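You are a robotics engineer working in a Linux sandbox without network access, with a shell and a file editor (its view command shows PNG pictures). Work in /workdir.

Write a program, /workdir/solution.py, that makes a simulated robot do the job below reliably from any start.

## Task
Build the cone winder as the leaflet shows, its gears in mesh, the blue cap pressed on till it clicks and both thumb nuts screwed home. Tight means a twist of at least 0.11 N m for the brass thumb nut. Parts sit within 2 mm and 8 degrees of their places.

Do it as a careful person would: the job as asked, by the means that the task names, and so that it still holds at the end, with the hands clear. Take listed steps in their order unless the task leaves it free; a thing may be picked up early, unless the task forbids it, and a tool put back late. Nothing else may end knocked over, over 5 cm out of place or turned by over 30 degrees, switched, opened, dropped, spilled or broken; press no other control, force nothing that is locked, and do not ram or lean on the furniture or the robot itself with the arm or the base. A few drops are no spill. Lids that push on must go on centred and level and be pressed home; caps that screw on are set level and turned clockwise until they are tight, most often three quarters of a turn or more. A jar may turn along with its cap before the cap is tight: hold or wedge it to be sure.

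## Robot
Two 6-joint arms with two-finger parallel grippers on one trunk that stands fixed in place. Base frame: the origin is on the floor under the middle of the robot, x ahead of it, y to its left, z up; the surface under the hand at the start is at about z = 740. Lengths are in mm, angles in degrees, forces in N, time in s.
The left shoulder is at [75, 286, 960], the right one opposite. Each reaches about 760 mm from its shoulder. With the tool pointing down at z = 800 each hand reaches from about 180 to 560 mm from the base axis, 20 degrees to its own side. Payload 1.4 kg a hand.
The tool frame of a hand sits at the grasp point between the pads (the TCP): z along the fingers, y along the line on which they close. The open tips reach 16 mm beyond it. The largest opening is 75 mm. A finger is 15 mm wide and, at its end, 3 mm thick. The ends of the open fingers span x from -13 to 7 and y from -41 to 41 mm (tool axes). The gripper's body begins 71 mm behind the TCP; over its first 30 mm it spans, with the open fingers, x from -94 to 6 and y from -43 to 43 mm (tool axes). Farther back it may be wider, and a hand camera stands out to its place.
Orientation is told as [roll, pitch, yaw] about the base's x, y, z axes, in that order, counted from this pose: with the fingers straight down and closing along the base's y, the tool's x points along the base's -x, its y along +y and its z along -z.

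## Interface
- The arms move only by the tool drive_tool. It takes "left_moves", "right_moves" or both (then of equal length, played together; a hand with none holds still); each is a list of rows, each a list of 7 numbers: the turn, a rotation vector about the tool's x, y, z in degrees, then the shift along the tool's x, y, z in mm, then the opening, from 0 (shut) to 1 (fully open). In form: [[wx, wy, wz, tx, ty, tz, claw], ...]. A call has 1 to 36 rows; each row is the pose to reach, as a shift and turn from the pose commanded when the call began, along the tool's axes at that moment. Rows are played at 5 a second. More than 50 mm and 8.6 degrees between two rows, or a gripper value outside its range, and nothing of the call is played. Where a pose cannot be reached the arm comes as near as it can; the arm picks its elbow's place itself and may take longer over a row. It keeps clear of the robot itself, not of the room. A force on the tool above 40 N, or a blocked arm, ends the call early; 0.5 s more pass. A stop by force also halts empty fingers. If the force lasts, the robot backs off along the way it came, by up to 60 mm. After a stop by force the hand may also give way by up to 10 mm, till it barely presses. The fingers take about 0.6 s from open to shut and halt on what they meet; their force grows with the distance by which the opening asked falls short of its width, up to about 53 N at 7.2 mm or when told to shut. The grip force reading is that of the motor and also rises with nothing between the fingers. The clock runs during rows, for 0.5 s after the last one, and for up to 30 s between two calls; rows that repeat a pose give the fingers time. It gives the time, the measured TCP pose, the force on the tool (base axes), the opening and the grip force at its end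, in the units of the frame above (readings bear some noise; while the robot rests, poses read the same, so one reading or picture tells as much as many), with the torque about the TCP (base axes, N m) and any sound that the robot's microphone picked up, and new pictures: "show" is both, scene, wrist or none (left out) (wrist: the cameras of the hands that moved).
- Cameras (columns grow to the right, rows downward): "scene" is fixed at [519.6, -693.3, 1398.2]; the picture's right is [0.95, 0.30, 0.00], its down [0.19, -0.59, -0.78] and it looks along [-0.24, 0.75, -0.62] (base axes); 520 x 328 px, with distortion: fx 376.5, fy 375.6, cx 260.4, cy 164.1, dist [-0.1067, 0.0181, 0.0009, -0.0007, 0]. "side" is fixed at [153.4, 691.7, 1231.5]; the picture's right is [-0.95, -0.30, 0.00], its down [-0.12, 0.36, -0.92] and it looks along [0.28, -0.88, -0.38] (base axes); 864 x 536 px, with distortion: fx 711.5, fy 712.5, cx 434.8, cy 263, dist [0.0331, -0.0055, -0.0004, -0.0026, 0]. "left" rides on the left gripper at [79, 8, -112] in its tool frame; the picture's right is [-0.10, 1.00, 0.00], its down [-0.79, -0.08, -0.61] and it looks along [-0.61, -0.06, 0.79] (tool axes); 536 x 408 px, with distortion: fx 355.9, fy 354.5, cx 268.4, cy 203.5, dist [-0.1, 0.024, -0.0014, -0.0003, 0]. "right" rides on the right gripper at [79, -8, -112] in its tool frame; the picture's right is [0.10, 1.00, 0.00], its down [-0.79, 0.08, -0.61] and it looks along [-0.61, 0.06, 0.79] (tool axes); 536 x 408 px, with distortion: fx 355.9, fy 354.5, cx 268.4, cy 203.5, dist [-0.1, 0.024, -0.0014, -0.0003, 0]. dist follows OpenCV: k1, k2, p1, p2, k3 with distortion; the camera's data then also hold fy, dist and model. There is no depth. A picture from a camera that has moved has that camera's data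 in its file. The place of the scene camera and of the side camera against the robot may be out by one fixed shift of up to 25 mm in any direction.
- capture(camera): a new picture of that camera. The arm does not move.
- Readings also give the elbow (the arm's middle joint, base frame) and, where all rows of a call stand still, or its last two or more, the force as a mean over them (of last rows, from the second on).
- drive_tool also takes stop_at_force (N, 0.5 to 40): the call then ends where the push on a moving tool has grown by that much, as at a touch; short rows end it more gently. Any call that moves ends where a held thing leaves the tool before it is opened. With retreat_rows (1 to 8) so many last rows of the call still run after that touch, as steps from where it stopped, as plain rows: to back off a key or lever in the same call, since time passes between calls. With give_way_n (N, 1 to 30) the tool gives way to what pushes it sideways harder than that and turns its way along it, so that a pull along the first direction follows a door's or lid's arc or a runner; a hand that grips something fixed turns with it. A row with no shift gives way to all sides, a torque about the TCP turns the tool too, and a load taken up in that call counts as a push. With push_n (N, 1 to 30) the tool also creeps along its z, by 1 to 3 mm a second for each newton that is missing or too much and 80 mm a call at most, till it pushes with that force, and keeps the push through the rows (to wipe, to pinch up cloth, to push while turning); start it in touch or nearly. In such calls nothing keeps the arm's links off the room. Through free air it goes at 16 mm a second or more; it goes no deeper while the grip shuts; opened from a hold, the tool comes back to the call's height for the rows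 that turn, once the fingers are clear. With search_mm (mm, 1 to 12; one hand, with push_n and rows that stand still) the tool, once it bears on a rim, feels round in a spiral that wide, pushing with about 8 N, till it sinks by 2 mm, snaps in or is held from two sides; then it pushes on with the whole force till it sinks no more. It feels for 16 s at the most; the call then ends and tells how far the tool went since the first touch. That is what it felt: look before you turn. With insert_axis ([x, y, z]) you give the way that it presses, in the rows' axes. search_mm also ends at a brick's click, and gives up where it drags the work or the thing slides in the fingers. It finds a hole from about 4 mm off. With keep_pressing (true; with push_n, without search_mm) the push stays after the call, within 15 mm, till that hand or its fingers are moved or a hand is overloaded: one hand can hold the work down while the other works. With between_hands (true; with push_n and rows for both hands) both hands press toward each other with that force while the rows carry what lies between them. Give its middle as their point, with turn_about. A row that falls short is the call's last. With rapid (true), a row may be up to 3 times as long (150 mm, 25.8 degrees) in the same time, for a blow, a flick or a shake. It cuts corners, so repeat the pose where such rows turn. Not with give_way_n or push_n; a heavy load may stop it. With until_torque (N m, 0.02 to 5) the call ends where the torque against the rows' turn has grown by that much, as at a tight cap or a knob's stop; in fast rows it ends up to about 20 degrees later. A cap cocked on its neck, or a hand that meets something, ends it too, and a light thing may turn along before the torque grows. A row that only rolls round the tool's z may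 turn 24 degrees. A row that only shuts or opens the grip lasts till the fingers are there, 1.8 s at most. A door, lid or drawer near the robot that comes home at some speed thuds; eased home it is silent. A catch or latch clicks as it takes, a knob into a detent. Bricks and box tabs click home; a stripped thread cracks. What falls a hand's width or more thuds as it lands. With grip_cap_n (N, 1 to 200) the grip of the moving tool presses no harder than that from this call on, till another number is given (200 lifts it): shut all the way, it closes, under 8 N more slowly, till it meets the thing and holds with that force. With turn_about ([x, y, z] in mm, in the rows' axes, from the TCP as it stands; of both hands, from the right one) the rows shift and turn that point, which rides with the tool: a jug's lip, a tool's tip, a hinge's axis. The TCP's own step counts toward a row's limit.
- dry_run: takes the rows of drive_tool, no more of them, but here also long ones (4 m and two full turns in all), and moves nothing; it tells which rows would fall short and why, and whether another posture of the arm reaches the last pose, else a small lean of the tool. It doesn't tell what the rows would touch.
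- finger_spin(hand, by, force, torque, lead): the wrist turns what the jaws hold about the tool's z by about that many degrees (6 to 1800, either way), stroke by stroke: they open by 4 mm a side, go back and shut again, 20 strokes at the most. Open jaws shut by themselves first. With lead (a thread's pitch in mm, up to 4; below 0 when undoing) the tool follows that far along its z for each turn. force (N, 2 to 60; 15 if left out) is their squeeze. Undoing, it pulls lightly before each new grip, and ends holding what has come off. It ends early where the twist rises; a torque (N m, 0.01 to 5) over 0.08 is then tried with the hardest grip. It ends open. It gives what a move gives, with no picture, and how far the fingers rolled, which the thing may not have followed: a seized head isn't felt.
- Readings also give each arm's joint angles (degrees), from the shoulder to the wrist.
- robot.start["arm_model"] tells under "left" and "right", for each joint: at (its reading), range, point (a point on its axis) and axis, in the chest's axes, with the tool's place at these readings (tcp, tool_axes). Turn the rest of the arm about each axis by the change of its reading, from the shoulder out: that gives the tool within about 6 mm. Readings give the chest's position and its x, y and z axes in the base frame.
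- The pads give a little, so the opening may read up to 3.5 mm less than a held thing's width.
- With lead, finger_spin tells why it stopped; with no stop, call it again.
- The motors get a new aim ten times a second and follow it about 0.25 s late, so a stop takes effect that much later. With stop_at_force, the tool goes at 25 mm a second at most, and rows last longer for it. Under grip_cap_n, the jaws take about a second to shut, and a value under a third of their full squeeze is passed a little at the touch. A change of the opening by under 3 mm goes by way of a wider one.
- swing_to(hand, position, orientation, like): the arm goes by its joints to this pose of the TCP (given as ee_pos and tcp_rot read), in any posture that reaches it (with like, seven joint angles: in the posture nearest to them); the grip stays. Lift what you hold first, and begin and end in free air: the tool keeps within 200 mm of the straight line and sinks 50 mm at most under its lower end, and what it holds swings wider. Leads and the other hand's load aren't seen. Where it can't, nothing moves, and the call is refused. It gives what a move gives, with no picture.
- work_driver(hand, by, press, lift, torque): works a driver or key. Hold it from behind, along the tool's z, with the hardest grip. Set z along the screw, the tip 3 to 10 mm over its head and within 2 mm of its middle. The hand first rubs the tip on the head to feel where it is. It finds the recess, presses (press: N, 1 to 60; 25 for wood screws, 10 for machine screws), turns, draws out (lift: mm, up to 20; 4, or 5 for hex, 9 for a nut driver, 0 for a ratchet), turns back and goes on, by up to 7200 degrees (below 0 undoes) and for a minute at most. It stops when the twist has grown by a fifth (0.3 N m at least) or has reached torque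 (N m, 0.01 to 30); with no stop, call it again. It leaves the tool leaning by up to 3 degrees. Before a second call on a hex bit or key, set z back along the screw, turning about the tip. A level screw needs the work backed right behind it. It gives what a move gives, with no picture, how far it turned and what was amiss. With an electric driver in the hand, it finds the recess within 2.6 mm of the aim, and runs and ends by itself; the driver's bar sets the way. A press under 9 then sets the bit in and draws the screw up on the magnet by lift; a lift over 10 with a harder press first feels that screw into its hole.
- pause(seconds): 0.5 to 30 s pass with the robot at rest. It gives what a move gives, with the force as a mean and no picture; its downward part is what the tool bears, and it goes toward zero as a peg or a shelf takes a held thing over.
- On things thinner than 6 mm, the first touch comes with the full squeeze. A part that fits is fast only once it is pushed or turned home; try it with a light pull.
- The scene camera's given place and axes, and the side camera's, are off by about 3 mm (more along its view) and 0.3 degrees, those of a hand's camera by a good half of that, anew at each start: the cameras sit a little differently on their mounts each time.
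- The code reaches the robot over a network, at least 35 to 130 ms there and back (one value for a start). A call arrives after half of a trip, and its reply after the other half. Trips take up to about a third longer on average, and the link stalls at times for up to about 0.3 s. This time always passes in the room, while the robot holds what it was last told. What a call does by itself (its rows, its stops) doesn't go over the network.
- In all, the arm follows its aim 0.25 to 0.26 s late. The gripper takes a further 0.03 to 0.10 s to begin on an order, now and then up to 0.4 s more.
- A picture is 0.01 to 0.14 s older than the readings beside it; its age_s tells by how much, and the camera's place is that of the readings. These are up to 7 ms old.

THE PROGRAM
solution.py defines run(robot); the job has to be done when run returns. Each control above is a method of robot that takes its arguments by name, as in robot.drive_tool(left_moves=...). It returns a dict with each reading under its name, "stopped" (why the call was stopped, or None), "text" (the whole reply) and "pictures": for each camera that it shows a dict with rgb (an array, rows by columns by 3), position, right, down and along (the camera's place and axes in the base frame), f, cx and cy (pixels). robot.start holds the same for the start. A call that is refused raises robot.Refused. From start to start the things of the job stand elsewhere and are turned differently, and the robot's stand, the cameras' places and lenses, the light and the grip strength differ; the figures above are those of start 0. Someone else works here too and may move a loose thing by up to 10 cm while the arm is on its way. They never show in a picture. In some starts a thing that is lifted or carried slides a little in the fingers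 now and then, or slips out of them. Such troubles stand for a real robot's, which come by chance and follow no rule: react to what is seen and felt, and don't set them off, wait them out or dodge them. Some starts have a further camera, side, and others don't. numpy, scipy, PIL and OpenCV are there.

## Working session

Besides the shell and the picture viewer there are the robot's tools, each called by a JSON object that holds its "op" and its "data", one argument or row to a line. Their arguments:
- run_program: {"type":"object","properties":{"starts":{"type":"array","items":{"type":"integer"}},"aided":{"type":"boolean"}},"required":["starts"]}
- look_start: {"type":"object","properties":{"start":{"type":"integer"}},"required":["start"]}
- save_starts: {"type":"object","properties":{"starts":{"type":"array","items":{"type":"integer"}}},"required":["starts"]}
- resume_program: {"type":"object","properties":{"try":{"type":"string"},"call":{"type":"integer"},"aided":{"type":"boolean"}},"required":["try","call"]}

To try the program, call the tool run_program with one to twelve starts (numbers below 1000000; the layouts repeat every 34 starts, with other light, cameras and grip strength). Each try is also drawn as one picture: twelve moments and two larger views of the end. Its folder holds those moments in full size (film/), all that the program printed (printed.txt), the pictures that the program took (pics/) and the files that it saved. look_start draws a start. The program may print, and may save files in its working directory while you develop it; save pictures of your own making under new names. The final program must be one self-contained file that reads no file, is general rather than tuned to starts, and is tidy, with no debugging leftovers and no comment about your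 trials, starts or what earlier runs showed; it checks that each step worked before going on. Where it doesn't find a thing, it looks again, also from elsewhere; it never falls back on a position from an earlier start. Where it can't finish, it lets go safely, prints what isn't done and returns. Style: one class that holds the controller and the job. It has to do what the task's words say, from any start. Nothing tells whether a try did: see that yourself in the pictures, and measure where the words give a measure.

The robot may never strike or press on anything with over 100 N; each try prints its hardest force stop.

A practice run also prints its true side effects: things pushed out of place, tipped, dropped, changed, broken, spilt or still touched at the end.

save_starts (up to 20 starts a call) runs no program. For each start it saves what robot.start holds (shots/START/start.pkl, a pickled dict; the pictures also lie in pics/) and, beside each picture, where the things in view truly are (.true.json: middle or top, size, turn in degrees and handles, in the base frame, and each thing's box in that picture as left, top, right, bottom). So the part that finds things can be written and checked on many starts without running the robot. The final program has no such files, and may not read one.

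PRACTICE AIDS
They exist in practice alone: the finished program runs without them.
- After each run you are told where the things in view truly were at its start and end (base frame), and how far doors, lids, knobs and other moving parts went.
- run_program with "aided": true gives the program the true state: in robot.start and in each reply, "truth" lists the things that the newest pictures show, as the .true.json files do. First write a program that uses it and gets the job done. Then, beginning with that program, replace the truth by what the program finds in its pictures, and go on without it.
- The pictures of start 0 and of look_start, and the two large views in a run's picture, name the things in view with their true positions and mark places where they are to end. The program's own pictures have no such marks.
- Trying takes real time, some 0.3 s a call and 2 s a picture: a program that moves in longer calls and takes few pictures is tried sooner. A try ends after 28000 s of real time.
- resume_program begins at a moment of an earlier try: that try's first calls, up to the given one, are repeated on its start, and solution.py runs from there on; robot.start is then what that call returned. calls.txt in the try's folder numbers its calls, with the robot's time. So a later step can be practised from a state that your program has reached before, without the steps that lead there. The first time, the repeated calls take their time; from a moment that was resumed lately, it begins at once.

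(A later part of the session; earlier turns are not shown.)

```bash
cd /workdir/dev; ls; wc -l src/*; cat src/a_geometry.py src/b_pictures.py src/c_models.py
```

```text
_sol.py
ba.pkl
ba.py
ba2.pkl
ba2.py
base.py
bases.pkl
build.py
cal.py
cal0.pkl
cal2.py
cal3.py
calq.py
common.py
d0.txt
d1.txt
det0.pkl
det1.pkl
detect.py
dims.py
fing.py
holetest.py
hook.py
kin.py
lag.py
lag2.py
lag3.py
last.sh
lib.py
planall.py
replay.py
sheet.py
src
stiff.py
t1.py
t2.py
t3.py
tones.py
vis.py
x1.py
x10.py
x11.py
x12.py
x13.py
x2.py
x3.py
x4.py
x5.py
x6.py
x7.py
x8.py
x9.py
  249 src/a_geometry.py
  207 src/b_pictures.py
  159 src/c_models.py
  130 src/d_arms.py
  639 src/e_job.py
 1384 total
"""Builds the cone winder with two soft arms, guided by the cameras on the hands.

Lengths are in mm and angles in degrees. Poses are 4 x 4 matrices in the robot's base frame.
"""
from types import SimpleNamespace as Record

import cv2
import numpy as np
from scipy.spatial import ConvexHull


# ---------------------------------------------------------------- rigid motions

def turn(vector):
    """Rotation matrix of a rotation vector."""
    return cv2.Rodrigues(np.radians(np.asarray(vector, float)))[0]


def turn_of(matrix):
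    """Rotation vectors of rotation matrices."""
    axis = (matrix[..., [2, 0, 1], [1, 2, 0]] - matrix[..., [1, 2, 0], [2, 0, 1]]) / 2
    sine = np.linalg.norm(axis, axis=-1, keepdims=True)
    cosine = (np.trace(matrix, axis1=-2, axis2=-1)[..., None] - 1) / 2
    return axis / np.maximum(sine, 1e-12) * np.degrees(np.arctan2(sine, cosine))


def frame(place=(0, 0, 0), axes=None):
    pose = np.eye(4)
    pose[:3, 3] = place
    if axes is not None:
        left, _, right = np.linalg.svd(axes)
        pose[:3, :3] = left @ right
    return pose


def upright(place=(0, 0, 0), yaw=0.0):
    return frame(place, turn([0, 0, yaw]))


def inverse(pose):
    return np.linalg.inv(pose)


def carry(pose, points):
    return np.asarray(points, float) @ pose[:3, :3].T + pose[:3, 3]


def nudge(pose, step):
    """The pose shifted by step[:3] and turned about its own origin by step[3:], along the outer axes."""
    return frame(pose[:3, 3] + step[:3], turn(step[3:]) @ pose[:3, :3])


def offset(pose, other):
    """The step that nudges pose to other."""
    rotation = other[..., :3, :3] @ np.swapaxes(pose[..., :3, :3], -1, -2)
    return np.concatenate([other[..., :3, 3] - pose[..., :3, 3], turn_of(rotation)], -1)


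def raised(pose, height):
    return frame((0, 0, height)) @ pose


def turned(pose, point, yaw):
    """The pose turned about the vertical through a point."""
    return upright(point, yaw) @ frame(-np.asarray(point, float)) @ pose


def yaw_of(pose):
    return np.degrees(np.arctan2(pose[1, 0] - pose[0, 1], pose[0, 0] + pose[1, 1]))


def lean_of(pose):
    return np.degrees(np.arccos(np.clip(pose[2, 2], -1, 1)))


def wrap(angle, period=360.0):
    return (angle + period / 2) % period - period / 2


def spread_of(*sigmas):
    return np.diag(np.square(np.array(sigmas, float)))


# ---------------------------------------------------------------- shapes

def circle(count):
    angles = np.arange(count) * 2 * np.pi / count
    return np.c_[np.cos(angles), np.sin(angles)]


def hull(points):
    """Half spaces, as rows (normal, offset), whose meet is the convex hull of the points."""
    return np.unique(ConvexHull(points).equations.round(4), axis=0)


def prism(foot, top, low, high):
    return np.r_[np.c_[foot, np.full(len(foot), low)], np.c_[top, np.full(len(top), high)]]


def drum(radius, low, high, top=None, at=(0, 0), rims=(True, True), sign=0, trust=1.0):
    """An upright cylinder or cone. sign tells if it is redder (1) or less red (-1) than what lies around it."""
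    top = radius if top is None else top
    return Record(kind="drum", radius=radius, top=top, low=low, high=high, at=np.array(at, float), rims=rims, sign=sign,
                  trust=trust, corners=prism(at + radius * circle(14), at + top * circle(14), low, high))


def block(half_x, half_y, low, high, at=(0, 0), rounded=False, sign=0, trust=1.0):
    """An upright box. A rounded one shows no edges but its silhouette."""
    outline = np.array(at, float) + np.array([[1, -1], [1, 1], [-1, 1], [-1, -1]]) * [half_x, half_y]
    return Record(kind="block", half=np.array([half_x, half_y]), at=np.array(at, float), outline=outline, low=low,
                  high=high, rounded=rounded, sign=sign, trust=trust, corners=prism(outline, outline, low, high))


def teeth(count, flank, high):
    """A gear rim with a tooth along x. flank lists the radius and half width of a tooth from its root to its tip."""
    side = np.array([(radius, -half) for radius, half in flank] + flank[::-1])
    outline = np.vstack([side @ turn([0, 0, 360 * k / count])[:2, :2].T for k in range(count)])
    root = flank[0][0] * circle(14)
    return Record(kind="teeth", count=count, outline=outline, radius=flank[-1][0], top=flank[-1][0], at=np.zeros(2), low=0.0,
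                  high=high, rounded=False, sign=0, trust=1.0, corners=prism(root, root, 0, high))


def mark(solid):
    """Only the top outline of a solid: a hole's mouth or a flat patch."""
    solid.corners = None
    return solid


def line(points, outward):
    """A free edge through the points."""
    points = np.array(points, float)
    return Record(kind="line", points=points, outward=np.tile(outward, (len(points) - 1, 1)), sign=0, trust=1.0,
                  corners=None)


def shape(*solids):
    return Record(solids=solids, hulls=[hull(solid.corners) for solid in solids if solid.corners is not None])


def strokes(starts, ends, outward, spacing, sign):
    """Sample straight edges. Each row holds a point, its tangent, the outward direction and the sign."""
    lengths = np.linalg.norm(ends - starts, axis=1)
    counts = np.maximum(np.round(lengths / spacing), 1).astype(int)
    index = np.repeat(np.arange(len(starts)), counts)
    share = (np.arange(len(index)) - np.repeat(np.cumsum(counts) - counts, counts) + 0.5) / counts[index]
    along = (ends - starts)[index]
    return np.c_[starts[index] + along * share[:, None], along / counts[index, None], outward[index],
                 np.broadcast_to(sign, len(starts))[index]]


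def drum_edges(solid, eye, spacing):
    toward = eye[:2] - solid.at
    distance = max(np.linalg.norm(toward), 1e-6)
    bulk = solid.corners is not None
    taper = (solid.top - solid.radius) / max(solid.high - solid.low, 1e-6)
    limit = (solid.radius + taper * (eye[2] - solid.low)) / distance
    rows = []
    for radius, height, shown, open_to_eye in ((solid.radius, solid.low, solid.rims[0] and bulk, eye[2] < solid.low),
                                               (solid.top, solid.high, solid.rims[1], eye[2] > solid.high)):
        if shown:
            out = circle(max(10, int(2 * np.pi * radius / spacing)))
            facing = (out @ toward / distance > limit) & bulk
            flat = np.zeros(len(out))
            along = out[:, ::-1] * [-1, 1] * 2 * np.pi * radius / len(out)
            rim = np.c_[solid.at + radius * out, flat + height, along, flat, out, flat,
                        np.where(facing & open_to_eye, 0, solid.sign)]
            rows.append(rim[facing | open_to_eye])
    if bulk and abs(limit) < 1:
        angles = np.arctan2(toward[1], toward[0]) + np.array([-1, 1]) * np.arccos(limit)
        out = np.c_[np.cos(angles), np.sin(angles)]
        ends = prism(solid.at + solid.radius * out, solid.at + solid.top * out, solid.low, solid.high)
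        rows.append(strokes(ends[:2], ends[2:], np.c_[out, [0, 0]], spacing, solid.sign))
    return rows


def outline_edges(solid, eye, spacing):
    here, after = solid.outline, np.roll(solid.outline, -1, axis=0)
    out = np.c_[after[:, 1] - here[:, 1], here[:, 0] - after[:, 0], np.zeros(len(here))]
    out /= np.linalg.norm(out, axis=1)[:, None]
    facing = (((eye[:2] - here) * out[:, :2]).sum(1) > 0) & (solid.corners is not None)
    low, high = np.split(prism(here, here, solid.low, solid.high), 2)
    rows = []
    for level, open_to_eye in ((high, eye[2] > solid.high), (low, eye[2] < solid.low and solid.corners is not None)):
        shown = facing ^ open_to_eye if solid.rounded else facing | open_to_eye
        if open_to_eye or solid.kind == "block":
            sign = np.where(facing & open_to_eye, 0, solid.sign)
            rows.append(strokes(level[shown], np.roll(level, -1, axis=0)[shown], out[shown], spacing, sign[shown]))
    if solid.kind == "teeth":
        facing &= np.minimum(np.hypot(*here.T), np.hypot(*after.T)) > solid.radius - 0.01
    if not solid.rounded:
        before = np.roll(facing, 1)
        seen = facing | before
        back = np.where(facing[:, None], np.roll(out, 1, axis=0), out)
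        rows.append(strokes(low[seen], high[seen], back[seen], spacing, np.where(facing & before, 0, solid.sign)[seen]))
    return rows


def hidden(points, eye, hulls, skin=0.0):
    """Which of the points have one of the hulls, grown by skin, between them and the eye."""
    covered = np.zeros(len(points), bool)
    for planes in hulls:
        near = points @ planes[:, :3].T + planes[:, 3] - skin
        far = planes[:, :3] @ eye + planes[:, 3] - skin
        close = ~((near > 0) & (far > 0)).any(1)
        if close.any():
            near = near[close]
            crossing = near / np.where(np.abs(near - far) < 1e-9, 1e-9, near - far)
            covered[close] |= np.where(near > 0, crossing, 0).max(1) < np.where(far > 0, crossing, 1).min(1)
    return covered


def edges(model, eye, spacing):
    """The edge samples of a shape that an eye (in the shape's own frame) sees, each with its solid's trust."""
    rows = [np.zeros((0, 11))]
    for solid in model.solids:
        if solid.kind == "line":
            found = [strokes(solid.points[:-1], solid.points[1:], solid.outward, spacing, solid.sign)]
        else:
            found = (drum_edges if solid.kind == "drum" else outline_edges)(solid, eye, spacing)
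        rows += [np.c_[some, np.full(len(some), solid.trust)] for some in found]
    rows = np.vstack(rows)
    return rows[~hidden(rows[:, :3], eye, model.hulls, -0.3)]


def placed(hulls, pose):
    """Hulls of a shape, taken to where the shape stands."""
    back = inverse(pose)
    return [planes @ back for planes in hulls]


def distance_over(model, points):
    """How far points (in an upright shape's frame) stay from the shape and from all that lies under it."""
    least = np.full(points.shape[:-1], np.inf)
    for solid in model.solids:
        if solid.corners is None:
            continue
        flat = points[..., :2] - solid.at
        if solid.kind == "block":
            beyond = np.abs(flat) - solid.half
            aside = np.linalg.norm(np.maximum(beyond, 0), axis=-1) + np.minimum(beyond.max(-1), 0)
        else:
            radius = np.interp(points[..., 2], (solid.low, solid.high), (solid.radius, solid.top))
            aside = np.hypot(flat[..., 0], flat[..., 1]) - radius
        above = points[..., 2] - solid.high
        outside = np.hypot(np.maximum(aside, 0), np.maximum(above, 0))
        least = np.minimum(least, outside + np.minimum(np.maximum(aside, above), 0))
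    return least


# ---------------------------------------------------------------- pictures

def make_view(picture, eye, blockers=()):
    """A picture with its camera's pose, and the hulls that stand in front of the scene."""
    lens = [float(v) for v in (picture["f"], picture["fy"], picture["cx"], picture["cy"], *picture["dist"][:4])]
    smooth = cv2.GaussianBlur(picture["rgb"].astype(np.float32), (0, 0), 0.7)
    return Record(smooth=smooth, lens=lens, eye=eye, blockers=list(blockers), tones=None, ridges=None)


def project(view, points):
    """Pixels of points; those that lie behind the camera or far outside the picture come out negative."""
    local = (points - view.eye[:3, 3].astype(points.dtype)) @ view.eye[:3, :3].astype(points.dtype)
    depth = np.maximum(local[..., 2], 1e-3)
    x, y = np.clip(local[..., 0] / depth, -2, 2), np.clip(local[..., 1] / depth, -2, 2)
    fx, fy, cx, cy, k1, k2, p1, p2 = view.lens
    square = x * x + y * y
    gain = 1 + square * (k1 + k2 * square)
    u = fx * (x * gain + 2 * p1 * x * y + p2 * (square + 2 * x * x)) + cx
    v = fy * (y * gain + 2 * p2 * x * y + p1 * (square + 2 * y * y)) + cy
    return np.where((square < 2)[..., None], np.stack([u, v], -1), -1000)


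def in_picture(view, pixels, margin=3):
    height, width = view.smooth.shape[:2]
    u, v = pixels[..., 0], pixels[..., 1]
    return (u > margin) & (u < width - 1 - margin) & (v > margin) & (v < height - 1 - margin)


def visible(view, points, blockers=()):
    shown = in_picture(view, project(view, points))
    shown[shown] = ~hidden(points[shown], view.eye[:3, 3], [*view.blockers, *blockers])
    return shown


def sample(image, pixels, method=cv2.INTER_LINEAR):
    """The image's values at rows of pixels; zero outside the picture."""
    pixels = np.ascontiguousarray(pixels, np.float32)
    return np.concatenate([cv2.remap(image, pixels[k:k + 30000], None, method) for k in range(0, len(pixels), 30000)])


def sight(view, model, pose, blockers=(), apart=4.0):
    """The visible edge samples of a shape at a pose, with their pixels and outward normals in the picture."""
    eye = view.eye[:3, 3]
    rows = edges(model, carry(inverse(pose), eye), apart * np.linalg.norm(eye - pose[:3, 3]) / view.lens[0])
    points = carry(pose, rows[:, :3])
    pixels = project(view, points)
    along = (project(view, points + 0.05 * rows[:, 3:6] @ pose[:3, :3].T) - pixels) / 0.05
    out = project(view, points + 0.1 * rows[:, 6:9] @ pose[:3, :3].T) - pixels
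    length = np.linalg.norm(along, axis=1)
    normals = along[:, ::-1] * [1, -1] / np.maximum(length, 1e-9)[:, None]
    normals *= np.where((normals * out).sum(1) < 0, -1, 1)[:, None]
    keep = in_picture(view, pixels) & ~hidden(points, eye, view.blockers, 0.8) & ~hidden(points, eye, blockers, -0.3)
    return Record(local=rows[keep, :3], sign=rows[keep, 9], pixels=pixels[keep], normals=normals[keep],
                  weight=(np.minimum(length / apart, 1) * rows[:, 10])[keep], share=keep.sum() / max(len(keep), 1))


def find_edges(view, seen, reach):
    """For each edge sample, the offset along its normal and the merit of the best edge within reach."""
    steps = np.arange(-reach - 1.5, reach + 1.6, 0.5)
    across = seen.pixels[:, None] + seen.normals[:, None] * steps[:, None]
    along = (seen.normals[:, ::-1] * [1, -1])[:, None]
    corner = np.array(view.smooth.shape[1::-1]) - 3
    profile = sum(sample(view.smooth, np.clip(across + k * along, 1, corner), cv2.INTER_CUBIC) for k in (-1, 0, 1)) / 3
    change = profile[:, 4:] - profile[:, :-4]
    level = (profile[:, 4:] + profile[:, :-4]).mean(2) / 2
    strength = np.linalg.norm(change, axis=2) * (change[..., 0] * seen.sign[:, None] <= 0)
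    before, middle, after = strength[:, :-2], strength[:, 1:-1], strength[:, 2:]
    shift = steps[3:-3] + 0.25 * (before - after) / np.minimum(before - 2 * middle + after, -1e-6)
    contrast = middle / (level[:, 1:-1] + 30)
< truncated lines 378-379 >
... np.exp(-np.square(steps[3:-3] / reach)), axis=1)
    rows = np.arange(len(best))
    return np.clip(shift[rows, best], -reach, reach), merit[rows, best]


def fit(view, model, prior, spread, reaches=(6, 4, 2.5, 2), blockers=(), start=None):
    """Fit a shape's pose to the edges of a picture, given a prior pose with its 6 x 6 covariance.

    support is the share of the visible outline that lies on edges, count the number of such samples.
    """
    prior_weight = np.linalg.inv(spread)
    pose = prior if start is None else start
    result = Record(pose=pose, spread=spread, support=0.0, count=0.0, share=0.0, surprise=0.0)
    for reach in reaches:
        seen = sight(view, model, pose, blockers)
        if len(seen.local) < 6:
            break
        shift, merit = find_edges(view, seen, reach)
        target = seen.pixels + seen.normals * shift[:, None]
        arms = seen.local @ pose[:3, :3].T
        moved = project(view, (pose[:3, 3] + arms)[:, None] + 0.05 * np.eye(3)) - seen.pixels[:, None]
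        slope = (moved * seen.normals[:, None]).sum(2) / 0.05
        slope = np.c_[slope, np.radians(np.cross(arms, slope))]
        for scale in (reach / 2, reach / 3, reach / 4, reach / 4):
            miss = ((target - project(view, carry(pose, seen.local))) * seen.normals).sum(1)
            trust = merit * seen.weight / (1 + (miss / scale) ** 2) ** 2 / max(0.7, scale) ** 2
            weight = slope.T @ (slope * trust[:, None]) + prior_weight
            pose = nudge(pose, np.linalg.solve(weight, slope.T @ (trust * miss) + prior_weight @ offset(pose, prior)))
        count = (merit * seen.weight * np.exp(-np.square(miss))).sum()
        step = offset(prior, pose)
        result = Record(pose=pose, spread=np.linalg.inv(weight), support=count / seen.weight.sum(), count=count,
                        share=seen.share, surprise=step @ prior_weight @ step)
    return result


def ridges(view):
    """Per pixel, the direction of an edge as a vector of doubled angle, of a length up to 1 for a clear edge."""
    if view.ridges is None:
        across, down = (cv2.Sobel(view.smooth, cv2.CV_32F, *order) / 4 / (view.smooth.mean(2, keepdims=True) + 30)
                        for order in ((1, 0), (0, 1)))
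        xx, xy, yy = (across * across).sum(2), (across * down).sum(2), (down * down).sum(2)
        field = np.dstack([xx - yy, 2 * xy]) / (xx + yy + 0.15 ** 2)[..., None]
        view.ridges = cv2.GaussianBlur(field.astype(np.float32), (0, 0), 0.7)
    return view.ridges


def match(view, model, pose, shifts, blockers=()):
    """How well a shape's outline lies on edges, for the pose moved by each of the shifts."""
    seen = sight(view, model, pose, blockers, apart=5.0)
    if len(seen.local) < 6:
        return np.zeros(len(shifts))
    some = slice(None, None, len(seen.local) // 120 + 1)
    (x, y), weight = seen.normals[some].T, seen.weight[some]
    points = carry(pose, seen.local[some]).astype(np.float32) + shifts[:, None].astype(np.float32)
    field = sample(ridges(view), project(view, points))
    return (field[..., 0] @ (weight * (x * x - y * y)) + field[..., 1] @ (weight * 2 * x * y)) / weight.sum()


def tones(view):
    """Per pixel, the brightness and two colour ratios as logarithms, counted from those of the table."""
    if view.tones is None:
        mix = np.array([[1 / 3, 1, 0], [1 / 3, -1, 1], [1 / 3, 0, -1]], np.float32)
        image = np.log(view.smooth + 10) @ mix
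        points = table_grid(*middle_and_half(BENCH), 8)
        points = points[visible(view, points)]
        values = sample(image, project(view, points)[:, None])[:, 0] if len(points) > 50 else image.reshape(-1, 3)
        warm = values[:, 1] + values[:, 2] > np.percentile(values[:, 1] + values[:, 2], 30)
        view.tones = image - np.median(values[warm], axis=0)
    return view.tones


def table_grid(middle, half, step):
    x, y = np.meshgrid(*[np.arange(-reach, reach + 1e-6, step) + at for at, reach in zip(middle, half)])
    return np.c_[x.ravel(), y.ravel(), np.full(x.size, TABLE)]


def tone_at(view, kind, places):
    """The colour that a part's top would show at each of the places."""
    radius, height = kind.patch
    points = (places[:, None] + np.c_[radius * circle(7), np.full(7, height)]).astype(np.float32)
    return np.median(sample(tones(view), project(view, points)), axis=1)


def tone_miss(view, kind, places):
    return np.square((tone_at(view, kind, places) - kind.tone[0]) / kind.tone[1]).sum(1)


def candidates(view, kind, middle, half, stances, count):
    """Poses within a rectangle of the table at which colour and outline suggest a part, with their colour misses."""
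    step = kind.grain * np.clip(np.linalg.norm(view.eye[:3, 3] - [*middle, TABLE]) / view.lens[0], 0.5, 1.0)
    places = table_grid(middle, half, step)
    places = places[visible(view, places + [0, 0, kind.patch[1]])]
    if not len(places):
        return []
    misses = tone_miss(view, kind, places)
    likely = np.argsort(misses)[:min(int((misses < 25).sum()), 150000 // len(stances))]
    places, misses = places[likely], misses[likely]
    scores = np.zeros((len(places), len(stances)))
    cells = np.unique(places[:, :2] // 70, axis=0, return_inverse=True)[1].ravel()
    for cell in np.unique(cells):
        inside = cells == cell
        centre = places[inside].mean(0)
        for column, stance in enumerate(stances):
            scores[inside, column] = match(view, kind.model, frame(centre) @ stance, places[inside] - centre)
    best = scores.max(1, initial=-1) - 0.005 * misses
    found = []
    while len(found) < count and best.max(initial=0) > 0:
        index = np.argmax(best)
        found.append((frame(places[index]) @ stances[np.argmax(scores[index])], misses[index]))
        best[np.linalg.norm(places - places[index], axis=1) < 12] = -1
    return found


def search_part(view, kind, middle, half, blockers=(), count=3):
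    """Fits of a part that stands on the table within a rectangle, the best first."""
    stances = [upright(yaw=yaw) for yaw in kind.yaws]
    found = []
    for pose, miss in candidates(view, kind, middle, half, stances, count):
        slack = np.linalg.norm(view.eye[:3, 3] - pose[:3, 3]) / 300
        result = fit(view, kind.model, pose, spread_of(6, 6, 3 * slack, slack, slack, 8), (4, 3, 2, 2), blockers)
        result.score = result.support * min(1, 0.3 + result.share) - 0.008 * miss
        found.append(result)
    return sorted(found, key=lambda result: -result.score)


def search_base(view):
    """The best fit of the base anywhere on the table, for a camera that may be several degrees off."""
    stances = [upright((0, 0, lift), yaw) for yaw in (-6, -3, 0, 3, 6) for lift in (-24, -12, 0, 12, 24)]
    fits = [fit(view, BASE.model, pose, spread_of(20, 20, 20, 4, 4, 4), (12, 8, 6, 4, 3, 2))
            for pose, _ in candidates(view, BASE, *middle_and_half(BENCH), stances, 6)]
    return max(fits, key=lambda result: result.support * result.count, default=None)


def middle_and_half(bounds):
    return np.mean(bounds, axis=1), np.ptp(bounds, axis=1) / 2


# ---------------------------------------------------------------- the winder

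TABLE = 740.0
BENCH = ((205, 720), (-440, 300))
PLATE = 12.0
LEFT_SHAFT = Record(at=(0, 53.5), top=PLATE + 62.0)
MIDDLE_SHAFT = Record(at=(0, -7.35), top=PLATE + 31.5)
SPINDLE = Record(at=(0, -45.5), top=PLATE + 122.5)
TAB = Record(at=(-42.25, -86.45), top=PLATE + 15.4)
SHAFTS = (LEFT_SHAFT, MIDDLE_SHAFT, SPINDLE)
WASHER = PLATE + 1.6
GEAR_SEAT = PLATE + 3.8
SQUARE_SEAT = GEAR_SEAT + 34.1
CONE_SEAT = SQUARE_SEAT + 12.1
PITCH = 1.25


def part_kind(name, solids, patch, tone, grip=None, period=360.0, yaws=(0,), grain=1.5):
    """A kind of part. Its frame lies at its foot, on the axis of its hole.

    patch is the radius and height of a ring on its top and tone the mean and spread of the colour seen there.
    period is the turn after which it fits again, yaws are the turns at which it is sought.
    """
    return Record(name=name, model=shape(*solids), height=max(solid.high for solid in solids), patch=patch,
                  tone=np.array(tone), grip=grip, period=period, yaws=yaws, grain=grain)


def grip(width, floor, at=(0, 0), yaws=None):
    """Where a part is held: its width there, the height of the finger tips, and the turns that flats allow."""
    return Record(width=width, floor=floor, at=at, yaws=yaws)


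def bore(height, radius=4.1):
    return mark(drum(radius, 0, height))


BASE = part_kind(
    "base",
    [block(59.8, 104.95, 0, PLATE - 2.35, at=(0, -2.75), rounded=True, sign=-1, trust=0.5),
     mark(block(6.17, 37.9, 0, PLATE, at=(-49.2, 17.3), sign=1)),
     block(3.0, 7.03, PLATE, TAB.top, at=TAB.at, trust=0.4),
     *[mark(drum(3.8, 0, PLATE + 0.5, at=at, sign=1, trust=0.6))
       for at in ((-50.25, 92.6), (50.25, 92.6), (50.25, -98.6), (-50.25, -48.4))],
     *[mark(drum(10.15, 0, WASHER, at=shaft.at, sign=1)) for shaft in SHAFTS],
     *[drum(3.95, WASHER, shaft.top, at=shaft.at, rims=(False, False), trust=0.4) for shaft in SHAFTS]],
    patch=(32, PLATE), tone=((-0.45, -0.31, -0.2), (0.25, 0.045, 0.04)), grain=3.0)
SMALL_GEAR = part_kind(
    "small gear",
    [teeth(12, [(11.6, 2.0), (15, 1.7), (17.2, 0.7)], 9.4), drum(11.1, 9.4, 32.6), block(7.72, 7.72, 32.6, 42.8),
     bore(42.8, 4.0)],
    patch=(6, 25), tone=((-0.16, -0.11, -0.21), (0.25, 0.03, 0.045)),
    grip=grip(22.2, 13), period=90, yaws=np.arange(0, 90, 7.5))
BRASS_GEAR = part_kind(
    "brass gear",
    [teeth(18, [(19.1, 2.0), (22.5, 1.67), (24.8, 0.77)], 8.9), drum(10.1, 8.9, 17.9), bore(17.9)],
    patch=(15, 9), tone=((-0.35, 0.06, 0.27), (0.35, 0.03, 0.07)),
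    grip=grip(20.2, 10.5), period=20, yaws=(0, 5, 10, 15))
LARGE_GEAR = part_kind(
    "large gear",
    [teeth(30, [(34.1, 1.96), (37.5, 1.66), (39.8, 0.76)], 9.5), drum(12.1, 9.5, 33.8), block(7.95, 7.95, 33.8, 45.0),
     bore(45.0)],
    patch=(27, 9.5), tone=((-0.4, 0.58, -0.23), (0.3, 0.09, 0.05)),
    grip=grip(24.2, 13), period=180, yaws=(0, 3, 6, 9))
CRANK = part_kind(
    "crank",
    [block(13.05, 13.05, 0, 11.8), mark(block(8.35, 8.35, 0, 11.8)), block(23.8, 9.0, 0, 8.0, at=(-36.85, 0)),
     drum(8.55, 8, 47.1, at=(-50.3, 0), rims=(True, False)),
     drum(8.55, 47.1, 52.5, 4.8, at=(-50.3, 0), rims=(False, True))],
    patch=(11, 11.8), tone=((-0.62, -0.14, -0.26), (0.2, 0.03, 0.04)),
    grip=grip(17.1, 14, at=(-50.3, 0)), yaws=np.arange(0, 360, 5))
CONE_PLATE = part_kind(
    "cone plate", [drum(26.0, 0, 12.2), mark(block(8.2, 8.2, 0, 12.2))],
    patch=(18, 12), tone=((-0.4, 0.13, 0.02), (0.3, 0.025, 0.035)),
    grip=grip(52, 3), period=90, yaws=np.arange(0, 90, 10))
CAP = part_kind(
    "blue cap", [drum(8.5, 0, 12.8)],
    patch=(4, 12.8), tone=((-0.2, -0.45, -0.72), (0.3, 0.07, 0.08)), grip=grip(17, 3), period=0)
CONE = part_kind(
    "cone", [drum(20.15, 0, 11.7, rims=(True, False)), drum(20.15, 11.7, 59.3, 12.1, rims=(False, True)), bore(59.3, 4.7)],
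    patch=(6, 35), tone=((0.08, 0.025, 0.05), (0.25, 0.035, 0.03)), grip=grip(40, 3), period=0)
NUT = part_kind(
    "thumb nut",
    [drum(10.5, 0, 4, rims=(True, False), trust=0.6), drum(13.4, 4, 12.8, rims=(True, False)),
     drum(13.4, 12.8, 13.6, 12.6, rims=(False, True)), bore(13.6, 4.65)],
    patch=(9, 13.5), tone=((-0.14, 0.05, 0.31), (0.35, 0.03, 0.08)), grip=grip(26, 4), period=0)
GUIDE = part_kind(
    "yarn guide",
    [block(15, 10.8, 0, 17.3), drum(5.2, 17.3, 75, rims=(True, False)), block(9.5, 3.5, 75, 93.5, trust=0.0)],
    patch=(9, 17), tone=((-0.62, -0.29, -0.21), (0.2, 0.05, 0.04)),
    grip=grip(30, 6, yaws=(90, -90)), period=180, yaws=np.arange(0, 180, 10))
KINDS = (LARGE_GEAR, CAP, CONE_PLATE, BRASS_GEAR, CRANK, GUIDE, SMALL_GEAR, CONE, NUT, NUT)
SLAB = shape(block(120, 435, 0, 882, at=(52, 0)))


# ---------------------------------------------------------------- the hand

PAD = np.array([1.4, 0.0, 10.0])
WIDEST = 75.0


def finger_outline(gap):
    """The silhouette of both fingers, as the hand's own camera sees them."""
    back = np.array([[6.8, 2.76, 13], [6.8, 5.06, 0], [6.8, 6.96, -11], [6.8, 9.24, -17], [6.8, 20.56, -44]])
    front = np.array([[-14, -0.27, 4], [-26, 0.38, -10], [-42, 1.73, -26]])
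    tip = np.array([[6.8, 0.5, 14.43], [6.8, 1.7, 14.43]])
    return shape(*[line((points + [0, gap / 2, 0]) * [1, side, 1], np.array(outward) * [1, side, 1])
                   for side in (-1, 1) for points, outward in ((back, (0, 1, 0)), (front, (0, -1, 0)), (tip, (0, 0, 1)))])


def box_corners(xs, ys, zs):
    return np.array([(x, y, z) for x in xs for y in ys for z in zs], float)


def hand_hulls(gap):
    """The fingers and the palm, in the tool's frame."""
    finger = np.array([[6.8, 0, 16], [6.8, 2.3, 16], [-4, 0, 16], [-4, 2.3, 16], [6.8, 0, -10], [6.8, 23.5, -48],
                       [6.8, 23.5, -62], [6.8, 3, -62], [-45, 2, -28], [-45, 3, -62], [-45, 15, -62]])
    fingers = [(finger + [0, gap / 2, 0]) * [1, side, 1] for side in (-1, 1)]
    return [hull(points) for points in (*fingers, box_corners((-94, 8), (-50, 50), (-58, -100)))]


def hand_points(gap):
    """Points on the hand's surface in the tool's frame: those of the fingers and those of its body."""
    fingers = []
    for z in np.linspace(16, -62, 17):
        front = np.interp(z, (-58, -43, -30, -20, 0, 16), (-94, -67, -47, -35, -17, -4))
        thick = np.interp(z, (-48, -12, 0, 16), (23.5, 7.2, 5.0, 2.3))
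        share = np.linspace(0, 1, int((6.8 - front) / 8) + 3)
        fingers += [(6.8 + (front - 6.8) * k, thick + (min(thick, 5 + 8 * (z < -50)) - thick) * k, z) for k in share]
        fingers += [(6.8, 0, z), (front, 0, z), (6.8, thick / 2, z)]
    fingers = np.vstack([(np.array(fingers) + [0, gap / 2, 0]) * [1, side, 1] for side in (-1, 1)])
    across = np.linspace(-43, 43, 13)
    body = [box_corners((7, -4, -15, -75, -85, -94), across, [-62]), box_corners(range(-69, -15, 7), across, [-71]),
            box_corners((7, -94), across, (-80, -101)), box_corners((-20, -45, -70), (-43, 43), (-85, -101)),
            box_corners((-15, -73, -125), (-29, 0, 29), (-140, -190)), box_corners(range(0, 70, 10), [0], [-120]),
            box_corners((68, 88, 108), (-22, 0, 22), (-104, -122, -142))]
    return fingers, np.vstack(body)


def hand_pose(point, yaw, tilt):
    """The tool's pose with the pads' middle at a point, heading along yaw and the fingers tilted outward."""
    axes = turn([0, 0, yaw]) @ turn([0, -tilt, 0]) @ np.diag([-1.0, 1.0, -1.0])
    return frame(np.asarray(point, float) - axes @ PAD, axes)


def grip_pose(kind, pose, yaw, tilt):
    """The tool's pose that holds a part which stands at a pose."""
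    lowest = 6 * np.cos(np.radians(tilt)) + 5.4 * np.sin(np.radians(tilt))
    return hand_pose(carry(pose, [*kind.grip.at, 0]) + [0, 0, kind.grip.floor + lowest], yaw, tilt)


def heading_of(tool):
    return np.degrees(np.arctan2(-tool[0, 1], tool[1, 1]))


def tilt_of(tool):
    return np.degrees(np.arctan2(tool[2, 0], -tool[2, 2]))
```

```bash
cd /workdir/dev; cat src/d_arms.py; cat build.py hook.py; cat last.sh; cat holetest.py
```

```text
# ---------------------------------------------------------------- the arms

JOINTS = [0, 1, 3, 4, 5, 6]
FRICTION = np.array([0.22, 0.65, 0.55, 0.4, 0.3, 0.27])
LINK_MASSES = np.array([0, 1.2, 1.0, 0.45, 0.4, 0.7])
# The errors of an arm, as mean and spread: joint zeros, sag per N m, backlash, the tool's seat,
# the arm's own place, and a last small error that changes with the posture.
ERROR_MEAN = np.r_[np.zeros(6), 0, 0, 0, 0.6, 0.2, 0, -0.2, 0, 0, 0, -0.1, -0.05, np.zeros(15)]
LOCAL_SPREAD = np.r_[[0.5] * 3, [0.12] * 3]
ERROR_SPREAD = np.r_[[2.0] * 6, 0.01, 0.1, 0.15, 0.4, 0.4, 0.01, 0.12, 0.03, 0.05, 0.05, 0.1, 0.1,
                     [0.8] * 3, [0.2] * 3, 20, 20, 1.5, LOCAL_SPREAD]


def read_pose(reply, side):
    roll, pitch, yaw = reply[side + "_tcp_rot"]
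    axes = turn([0, 0, yaw]) @ turn([0, pitch, 0]) @ turn([roll, 0, 0]) @ np.diag([-1.0, 1.0, -1.0])
    return frame(reply[side + "_ee_pos"], axes)


def camera_pose(picture):
    return frame(picture["position"], np.c_[picture["right"], picture["down"], picture["along"]])


def make_arm(start, side):
    model = start["arm_model"][side]
    points, axes = np.array(model["point"])[JOINTS], np.array(model["axis"])[JOINTS]
    axes /= np.linalg.norm(axes, axis=1)[:, None]
    twists = np.zeros((6, 4, 4))
    twists[:, :3, :3] = np.cross(np.eye(3), axes[:, None])
    twists[:, :3, 3] = np.cross(points, axes)
    reading = read_pose(start, side)
    mount = inverse(reading) @ camera_pose(start["pictures"][side])
    return Record(side=side, outward=1 if side == "left" else -1, points=points, axes=axes, twists=twists,
                  chest=frame(start["chest position"], np.transpose(start["chest axes"])),
                  zero=np.array(model["at"])[JOINTS], limits=np.array(model["range"])[JOINTS],
                  flange=frame(model["tcp"], np.transpose(model["tool_axes"])), given_mount=mount, mount=mount,
                  joints=np.array(model["at"])[JOINTS], command=reading, sides=np.zeros(6), sag=np.zeros(6), opening=WIDEST,
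                  gap=WIDEST, errors=ERROR_MEAN.copy(), spread=spread_of(*ERROR_SPREAD), last_look=np.zeros(6),
                  calibrated=False, parked=False, held=None)


def forward(arm, joints):
    """The tool's pose for joint angles (or arrays of them), with the joints' places and axes."""
    motion = np.broadcast_to(arm.chest, np.shape(joints)[:-1] + (4, 4))
    angles = np.radians(joints - arm.zero)[..., None, None]
    points, axes = [], []
    for k, twist in enumerate(arm.twists):
        points.append(motion[..., :3, :3] @ arm.points[k] + motion[..., :3, 3])
        axes.append(motion[..., :3, :3] @ arm.axes[k])
        angle = angles[..., k, :, :]
        motion = motion @ (np.eye(4) + np.sin(angle) * twist + (1 - np.cos(angle)) * (twist @ twist))
    return motion @ arm.flange, np.stack(points, -2), np.stack(axes, -2)


def solve(arm, poses, joints=None):
    """Joint angles that bring the tool to the poses, or as near as it gets."""
    if joints is None:
        place = poses[..., :2, 3] - arm.points[0, :2]
        bearing = np.degrees(np.arctan2(place[..., 1], place[..., 0]))
        roll = wrap(bearing - np.degrees(np.arctan2(-poses[..., 0, 1], poses[..., 1, 1])))
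        joints = np.stack(np.broadcast_arrays(bearing, 35.0, 90.0, 35.0, 90.0, roll), -1)
    for _ in range(25):
        tools, points, axes = forward(arm, joints)
        miss = offset(tools, poses) * [1, 1, 1, 4, 4, 4]
        if np.abs(miss).max() < 0.005:
            break
        slope = np.concatenate([np.radians(np.cross(axes, tools[..., None, :3, 3] - points)), 4 * axes], -1)
        step = np.linalg.solve(slope @ np.swapaxes(slope, -1, -2) + 0.01 * np.eye(6), slope @ miss[..., None])[..., 0]
        joints = joints + step * 20 / np.maximum(np.abs(step).max(-1, keepdims=True), 20)
        joints[..., 2] = np.maximum(joints[..., 2], 18)
    return joints


def weight_torques(arm, joints):
    tools, points, axes = forward(arm, joints)
    middles = points.copy()
    middles[..., 1:3, :] = (points[..., 1:3, :] + points[..., 2:4, :]) / 2
    middles[..., 3:5, :] = points[..., 4:6, :]
    middles[..., 5, :] = (tools @ [-35, 0, -110, 1])[..., :3]
    borne = np.triu(np.ones((6, 6))) * LINK_MASSES
    levers = borne @ middles - borne.sum(1)[:, None] * points
    return (axes * np.cross(levers, [0, 0, -9.81e-3])).sum(-1)


def small_motions(steps):
    poses = np.zeros(steps.shape[:-1] + (4, 4)) + np.eye(4)
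    cross = np.cross(np.eye(3), np.radians(steps[..., None, 3:]))
    poses[..., :3, :3] += cross + cross @ cross / 2
    poses[..., :3, 3] = steps[..., :3]
    return poses


def true_tool(arm, joints=None, sides=None, errors=None):
    """Where the tool truly is when the joints read so, after moving toward these sides."""
    joints = arm.joints if joints is None else joints
    sides = arm.sides if sides is None else sides
    errors = arm.errors if errors is None else errors
    bent = joints + errors[..., :6] + errors[..., 6:12] * weight_torques(arm, joints) + errors[..., 12:18] * sides
    tools = forward(arm, bent)[0] @ small_motions(errors[..., 18:24] + errors[..., 27:33])
    tools[..., :3, 3] += errors[..., 24:27]
    return tools


def aim(arm, poses, sides=0.0, joints=None):
    """The joint readings at which the tool truly has the poses."""
    joints = solve(arm, poses, joints)
    for _ in range(2):
        joints = solve(arm, poses @ inverse(true_tool(arm, joints, sides)) @ forward(arm, joints)[0], joints)
    return joints


def strain(arm, poses):
    """A cost for each pose that grows as the arm nears its full stretch or a joint's end; above 100 out of reach."""
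    joints = aim(arm, poses)
    points = forward(arm, joints)[1]
    full = np.linalg.norm(np.diff(arm.points[1:4], axis=0), axis=1).sum()
    stretch = np.linalg.norm(points[..., 3, :] - points[..., 1, :], axis=-1) / full
    room = np.minimum(joints - arm.limits[:, 0], arm.limits[:, 1] - joints).min(-1)
    missed = np.abs(offset(true_tool(arm, joints, 0.0), poses)).max(-1) > 0.5
    return (np.interp(stretch, (0.9, 0.96, 0.985, 0.99), (0, 1, 5, 200)) + np.interp(room, (3, 5, 15), (200, 3, 0))
            + 200 * missed)


def between(start, end, step_mm=45.0, step_deg=8.0):
    """Evenly spaced poses from after start up to end."""
    step = offset(start, end)
    count = max(1, int(np.ceil(max(np.linalg.norm(step[:3]) / step_mm, np.linalg.norm(step[3:]) / step_deg))))
    return [nudge(start, step * k / count) for k in range(1, count + 1)]


import glob,sys
def source(dev=None):
    s=''.join(open(f).read() for f in sorted(glob.glob('/workdir/dev/src/*.py')))
    if dev: s+='\n\n'+open('/workdir/dev/hook.py').read()+'\n\n'+open('/workdir/dev/'+dev).read()
    return s
if __name__=='__main__':
    open('/workdir/solution.py','w').write(source(*sys.argv[1:]))
import pickle, time, os, traceback, base64, zlib
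np.set_printoptions(precision=1, suppress=True, linewidth=200)


RESUME = None


class Proxy:
    def __init__(s, robot, owner):
        s.r, s.o, s.start, s.Refused, s.n, s.log = robot, owner, robot.start, robot.Refused, 0, []

    def __getattr__(s, name):
        def call(**kw):
            s.o.flush()
            r = getattr(s.r, name)(**kw)
            s.n += 1
            s.log.append((name, kw, r))
            if 'truth' in r: s.o.truth = r['truth']
            if 'time' in r:
                s.o.t = r['time']
                extra = [l for l in r['text'].split('\n') if not l.startswith(('time', 'left_', 'right_', 'chest', 'left joints', 'right joints', 'truth'))]
                if extra or r.get('stopped'): s.o.note('  ROBOT', extra)
            return r
        return call


class Dev(WinderBuilder):
    def __init__(s, robot):
        s.pending, s.count, s.t, s.truth, s.t0 = None, 0, 0, [], time.time()
        s.file = open('log.txt', 'w'); s.views = []
        if RESUME:
            s.robot = Proxy(robot, s); s.restore('/workdir/runs/%s/ck_%s.pkl' % RESUME); s.reply = robot.start
        else:
            super().__init__(Proxy(robot, s))

    def note(s, *things):
        text = ' '.join('%.2f' % t if isinstance(t, (float, np.floating)) else str(t) for t in things)
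        s.file.write('[%d %.0f/%.0f] %s\n' % (s.robot.n, s.t, time.time() - s.t0, text)); s.file.flush()

    def look(s, arm, *a, **k):
        v = super().look(arm, *a, **k)
        s.count += 1; s.pending = v; v.call = len(s.robot.log) - 1; f = getattr(v, 'base_fit', None)
        s.note('  look', s.count, arm.side[0], v.tool[:3, 3], 'h%.1f t%.1f' % (heading_of(v.tool), tilt_of(v.tool)),
               *(('base', v.on_base, f.support, int(f.count), offset(s.base, f.pose), 'sd', np.sqrt(np.diag(f.spread))[:3]) if f else ()))
        return v

    def flush(s):
        v, s.pending = s.pending, None
        if v is None: return
        s.views.append(dict(n=s.count, call=v.call, lens=v.lens, eye=v.eye, tool=v.tool, gap=v.gap, side=v.arm.side, on_base=v.on_base, base=s.base, truth=s.truth, blockers=v.blockers,
            parts=[(p.kind.name, p.pose) for p in s.parts], held=(v.arm.held.part.kind.name, v.tool @ v.arm.held.pose) if v.arm.held else None))
        im = cv2.resize(v.smooth, None, fx=2, fy=2, interpolation=cv2.INTER_CUBIC)
        im = np.clip(255 * (np.maximum(im, 0) / 255.) ** .7, 0, 255).astype(np.uint8)
        things = [(m, p, (0, 255, 255)) for m, p in s.standing()]
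        if v.arm.held: things.append((v.arm.held.part.kind.model, v.tool @ v.arm.held.pose, (255, 0, 255)))
        for m, p, col in things:
            others = [h for mm, pp, _ in things if pp is not p for h in placed(mm.hulls, pp)]
            for u in sight(v, m, p, others).pixels: cv2.circle(im, tuple(np.int32(np.round(u * 2 + .5))), 1, col, -1)
        im = np.ascontiguousarray(im[::-1, ::-1, ::-1]); cv2.putText(im, str(s.count), (5, 30), 0, 1, (0, 0, 255), 2)
        cv2.imwrite('v%03d.jpg' % s.count, im)

    def true_of(s, kind):
        key = {'small gear': 'small', 'brass gear': 'brass g', 'large gear': 'large', 'crank': 'crank', 'cone plate': 'cone p', 'blue cap': 'blue', 'cone': 'winding', 'thumb nut': 'brass t', 'yarn guide': 'yarn'}[kind.name]
        return [(t['centre'], t['yaw'], t['tilt'], t['foot_top_z']) for t in s.truth if t['name'].startswith(key)]

    def checkpoint(s, name):
        state = {k: v for k, v in s.__dict__.items() if k not in ('robot', 'file', 'pending', 'reply', 't0', 'truth', 'views')}
        kinds = [p.kind for p in s.parts]; state['calls'] = s.robot.n
        for p in s.parts: p.kind = None
        pickle.dump(state, open('ck_%s.pkl' % name, 'wb'))
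        for p, k in zip(s.parts, kinds): p.kind = k
        s.note('CHECKPOINT', name)

    def restore(s, path):
        s.__dict__.update(pickle.load(open(path, 'rb')))
        for p, k in zip(s.parts, KINDS): p.kind = k
        s.robot.n = s.calls if 'calls' in s.__dict__ else 0



def run(robot):
    w = Dev(robot)
    try:
        experiment(w)
    except Exception:
        print(traceback.format_exc()[-1500:]); w.note(traceback.format_exc())
    w.flush()
    pickle.dump((robot.start, w.robot.log), open('log.pkl', 'wb'))
    pickle.dump(w.views, open('views.pkl', 'wb'))
cd /workdir/runs; n=$(ls -d 0* | tail -1 | cut -c1-3); for d in ${n}_*; do echo == $d; grep -v "  look" $d/log.txt | cut -c1-${1:-210}; done
def seek(self, arm, goal, top, catch, depth, sweep):
    spots = table_grid((0, 0), (6, 6), 0.5)[:, :2]
    near = np.exp(-np.square(spots[:, None] - spots).sum(2) / (catch ** 2 + 2))
    odds = (1 + np.square(spots).sum(1) / 8) ** -2.5
    tool = true_tool(arm)
    out = turn([0, 0, heading_of(tool)])[:2, 0]
    slide = out * max(0, -tilt_of(tool) - 15) / 4
    trail = []
    for attempt in range(14):
        spot = spots[np.argmax(near @ odds)]
        drag = out * max(0, sweep - slide @ out)
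        first = spot - 0.4 * slide - 0.35 * drag
        aimed = frame((*first, 0)) @ goal
        self.settle(arm, self.tool_at(arm, aimed, top + 4), 1.5)
        self.trace(arm, [self.tool_at(arm, aimed, top + h) for h in (1, -1.5, -2.5)], touching=True)
        p0 = offset(goal, self.load(arm)); z0 = self.load(arm)[2, 3] - TABLE - top
        self.trace(arm, [self.tool_at(arm, frame((*(drag * k), 0)) @ aimed, top - h) for k, h in ((0, 5), (.2, 7), (.4, 7.5), (.6, 8), (.8, 8), (1, 8))], touching=True)
        p1 = offset(goal, self.load(arm)); z1 = self.load(arm)[2, 3] - TABLE - top
        trail.append('(%.1f,%.1f,%.1f>%.1f,%.1f,%.1f)' % (*p0[:2], z0, *p1[:2], z1))
        if z1 < -depth / 2:
            return attempt + 1, trail
        slide = (p1 - p0)[:2] * (1 if not sweep else 0) + slide * (1 if sweep else 0)
        way = np.linspace(p0[:2], p1[:2], 8)
        odds *= 1 - 0.85 * np.exp(-np.square(np.square(spots[:, None] - way).sum(2).min(1) / catch ** 2))
        self.lower(arm, aimed, top + 8)
    return 99, trail

def trials(w, arm, goal, top, catch, depth, n=7):
    rng = np.random.default_rng(1); note = w.note; held = arm.held.pose
    for k in range(n):
        bias = rng.normal(size=2) * (1.5, 0.8); bias = turn([0, 0, heading_of(true_tool(arm))]) @ np.r_[bias, 0]
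        for sweep in (0, 7):
            w.note = lambda *a: None
            w.settle(arm, w.tool_at(arm, goal, top + 14), 3); w.settle(arm, w.tool_at(arm, goal, top + 9), 3); w.see_held(w.look(arm)); w.note = note
            w.note = lambda *a: None
            count, trail = seek(w, arm, frame(bias) @ goal, top, catch, depth, sweep); w.note = note
            w.note('TRIAL', k, 'sweep', sweep, 'hole at', -bias[:2], 'tries', count, ' '.join(trail[-3:]))
            w.note = lambda *a: None
            w.lower(arm, goal, top + 10); w.note = note
```

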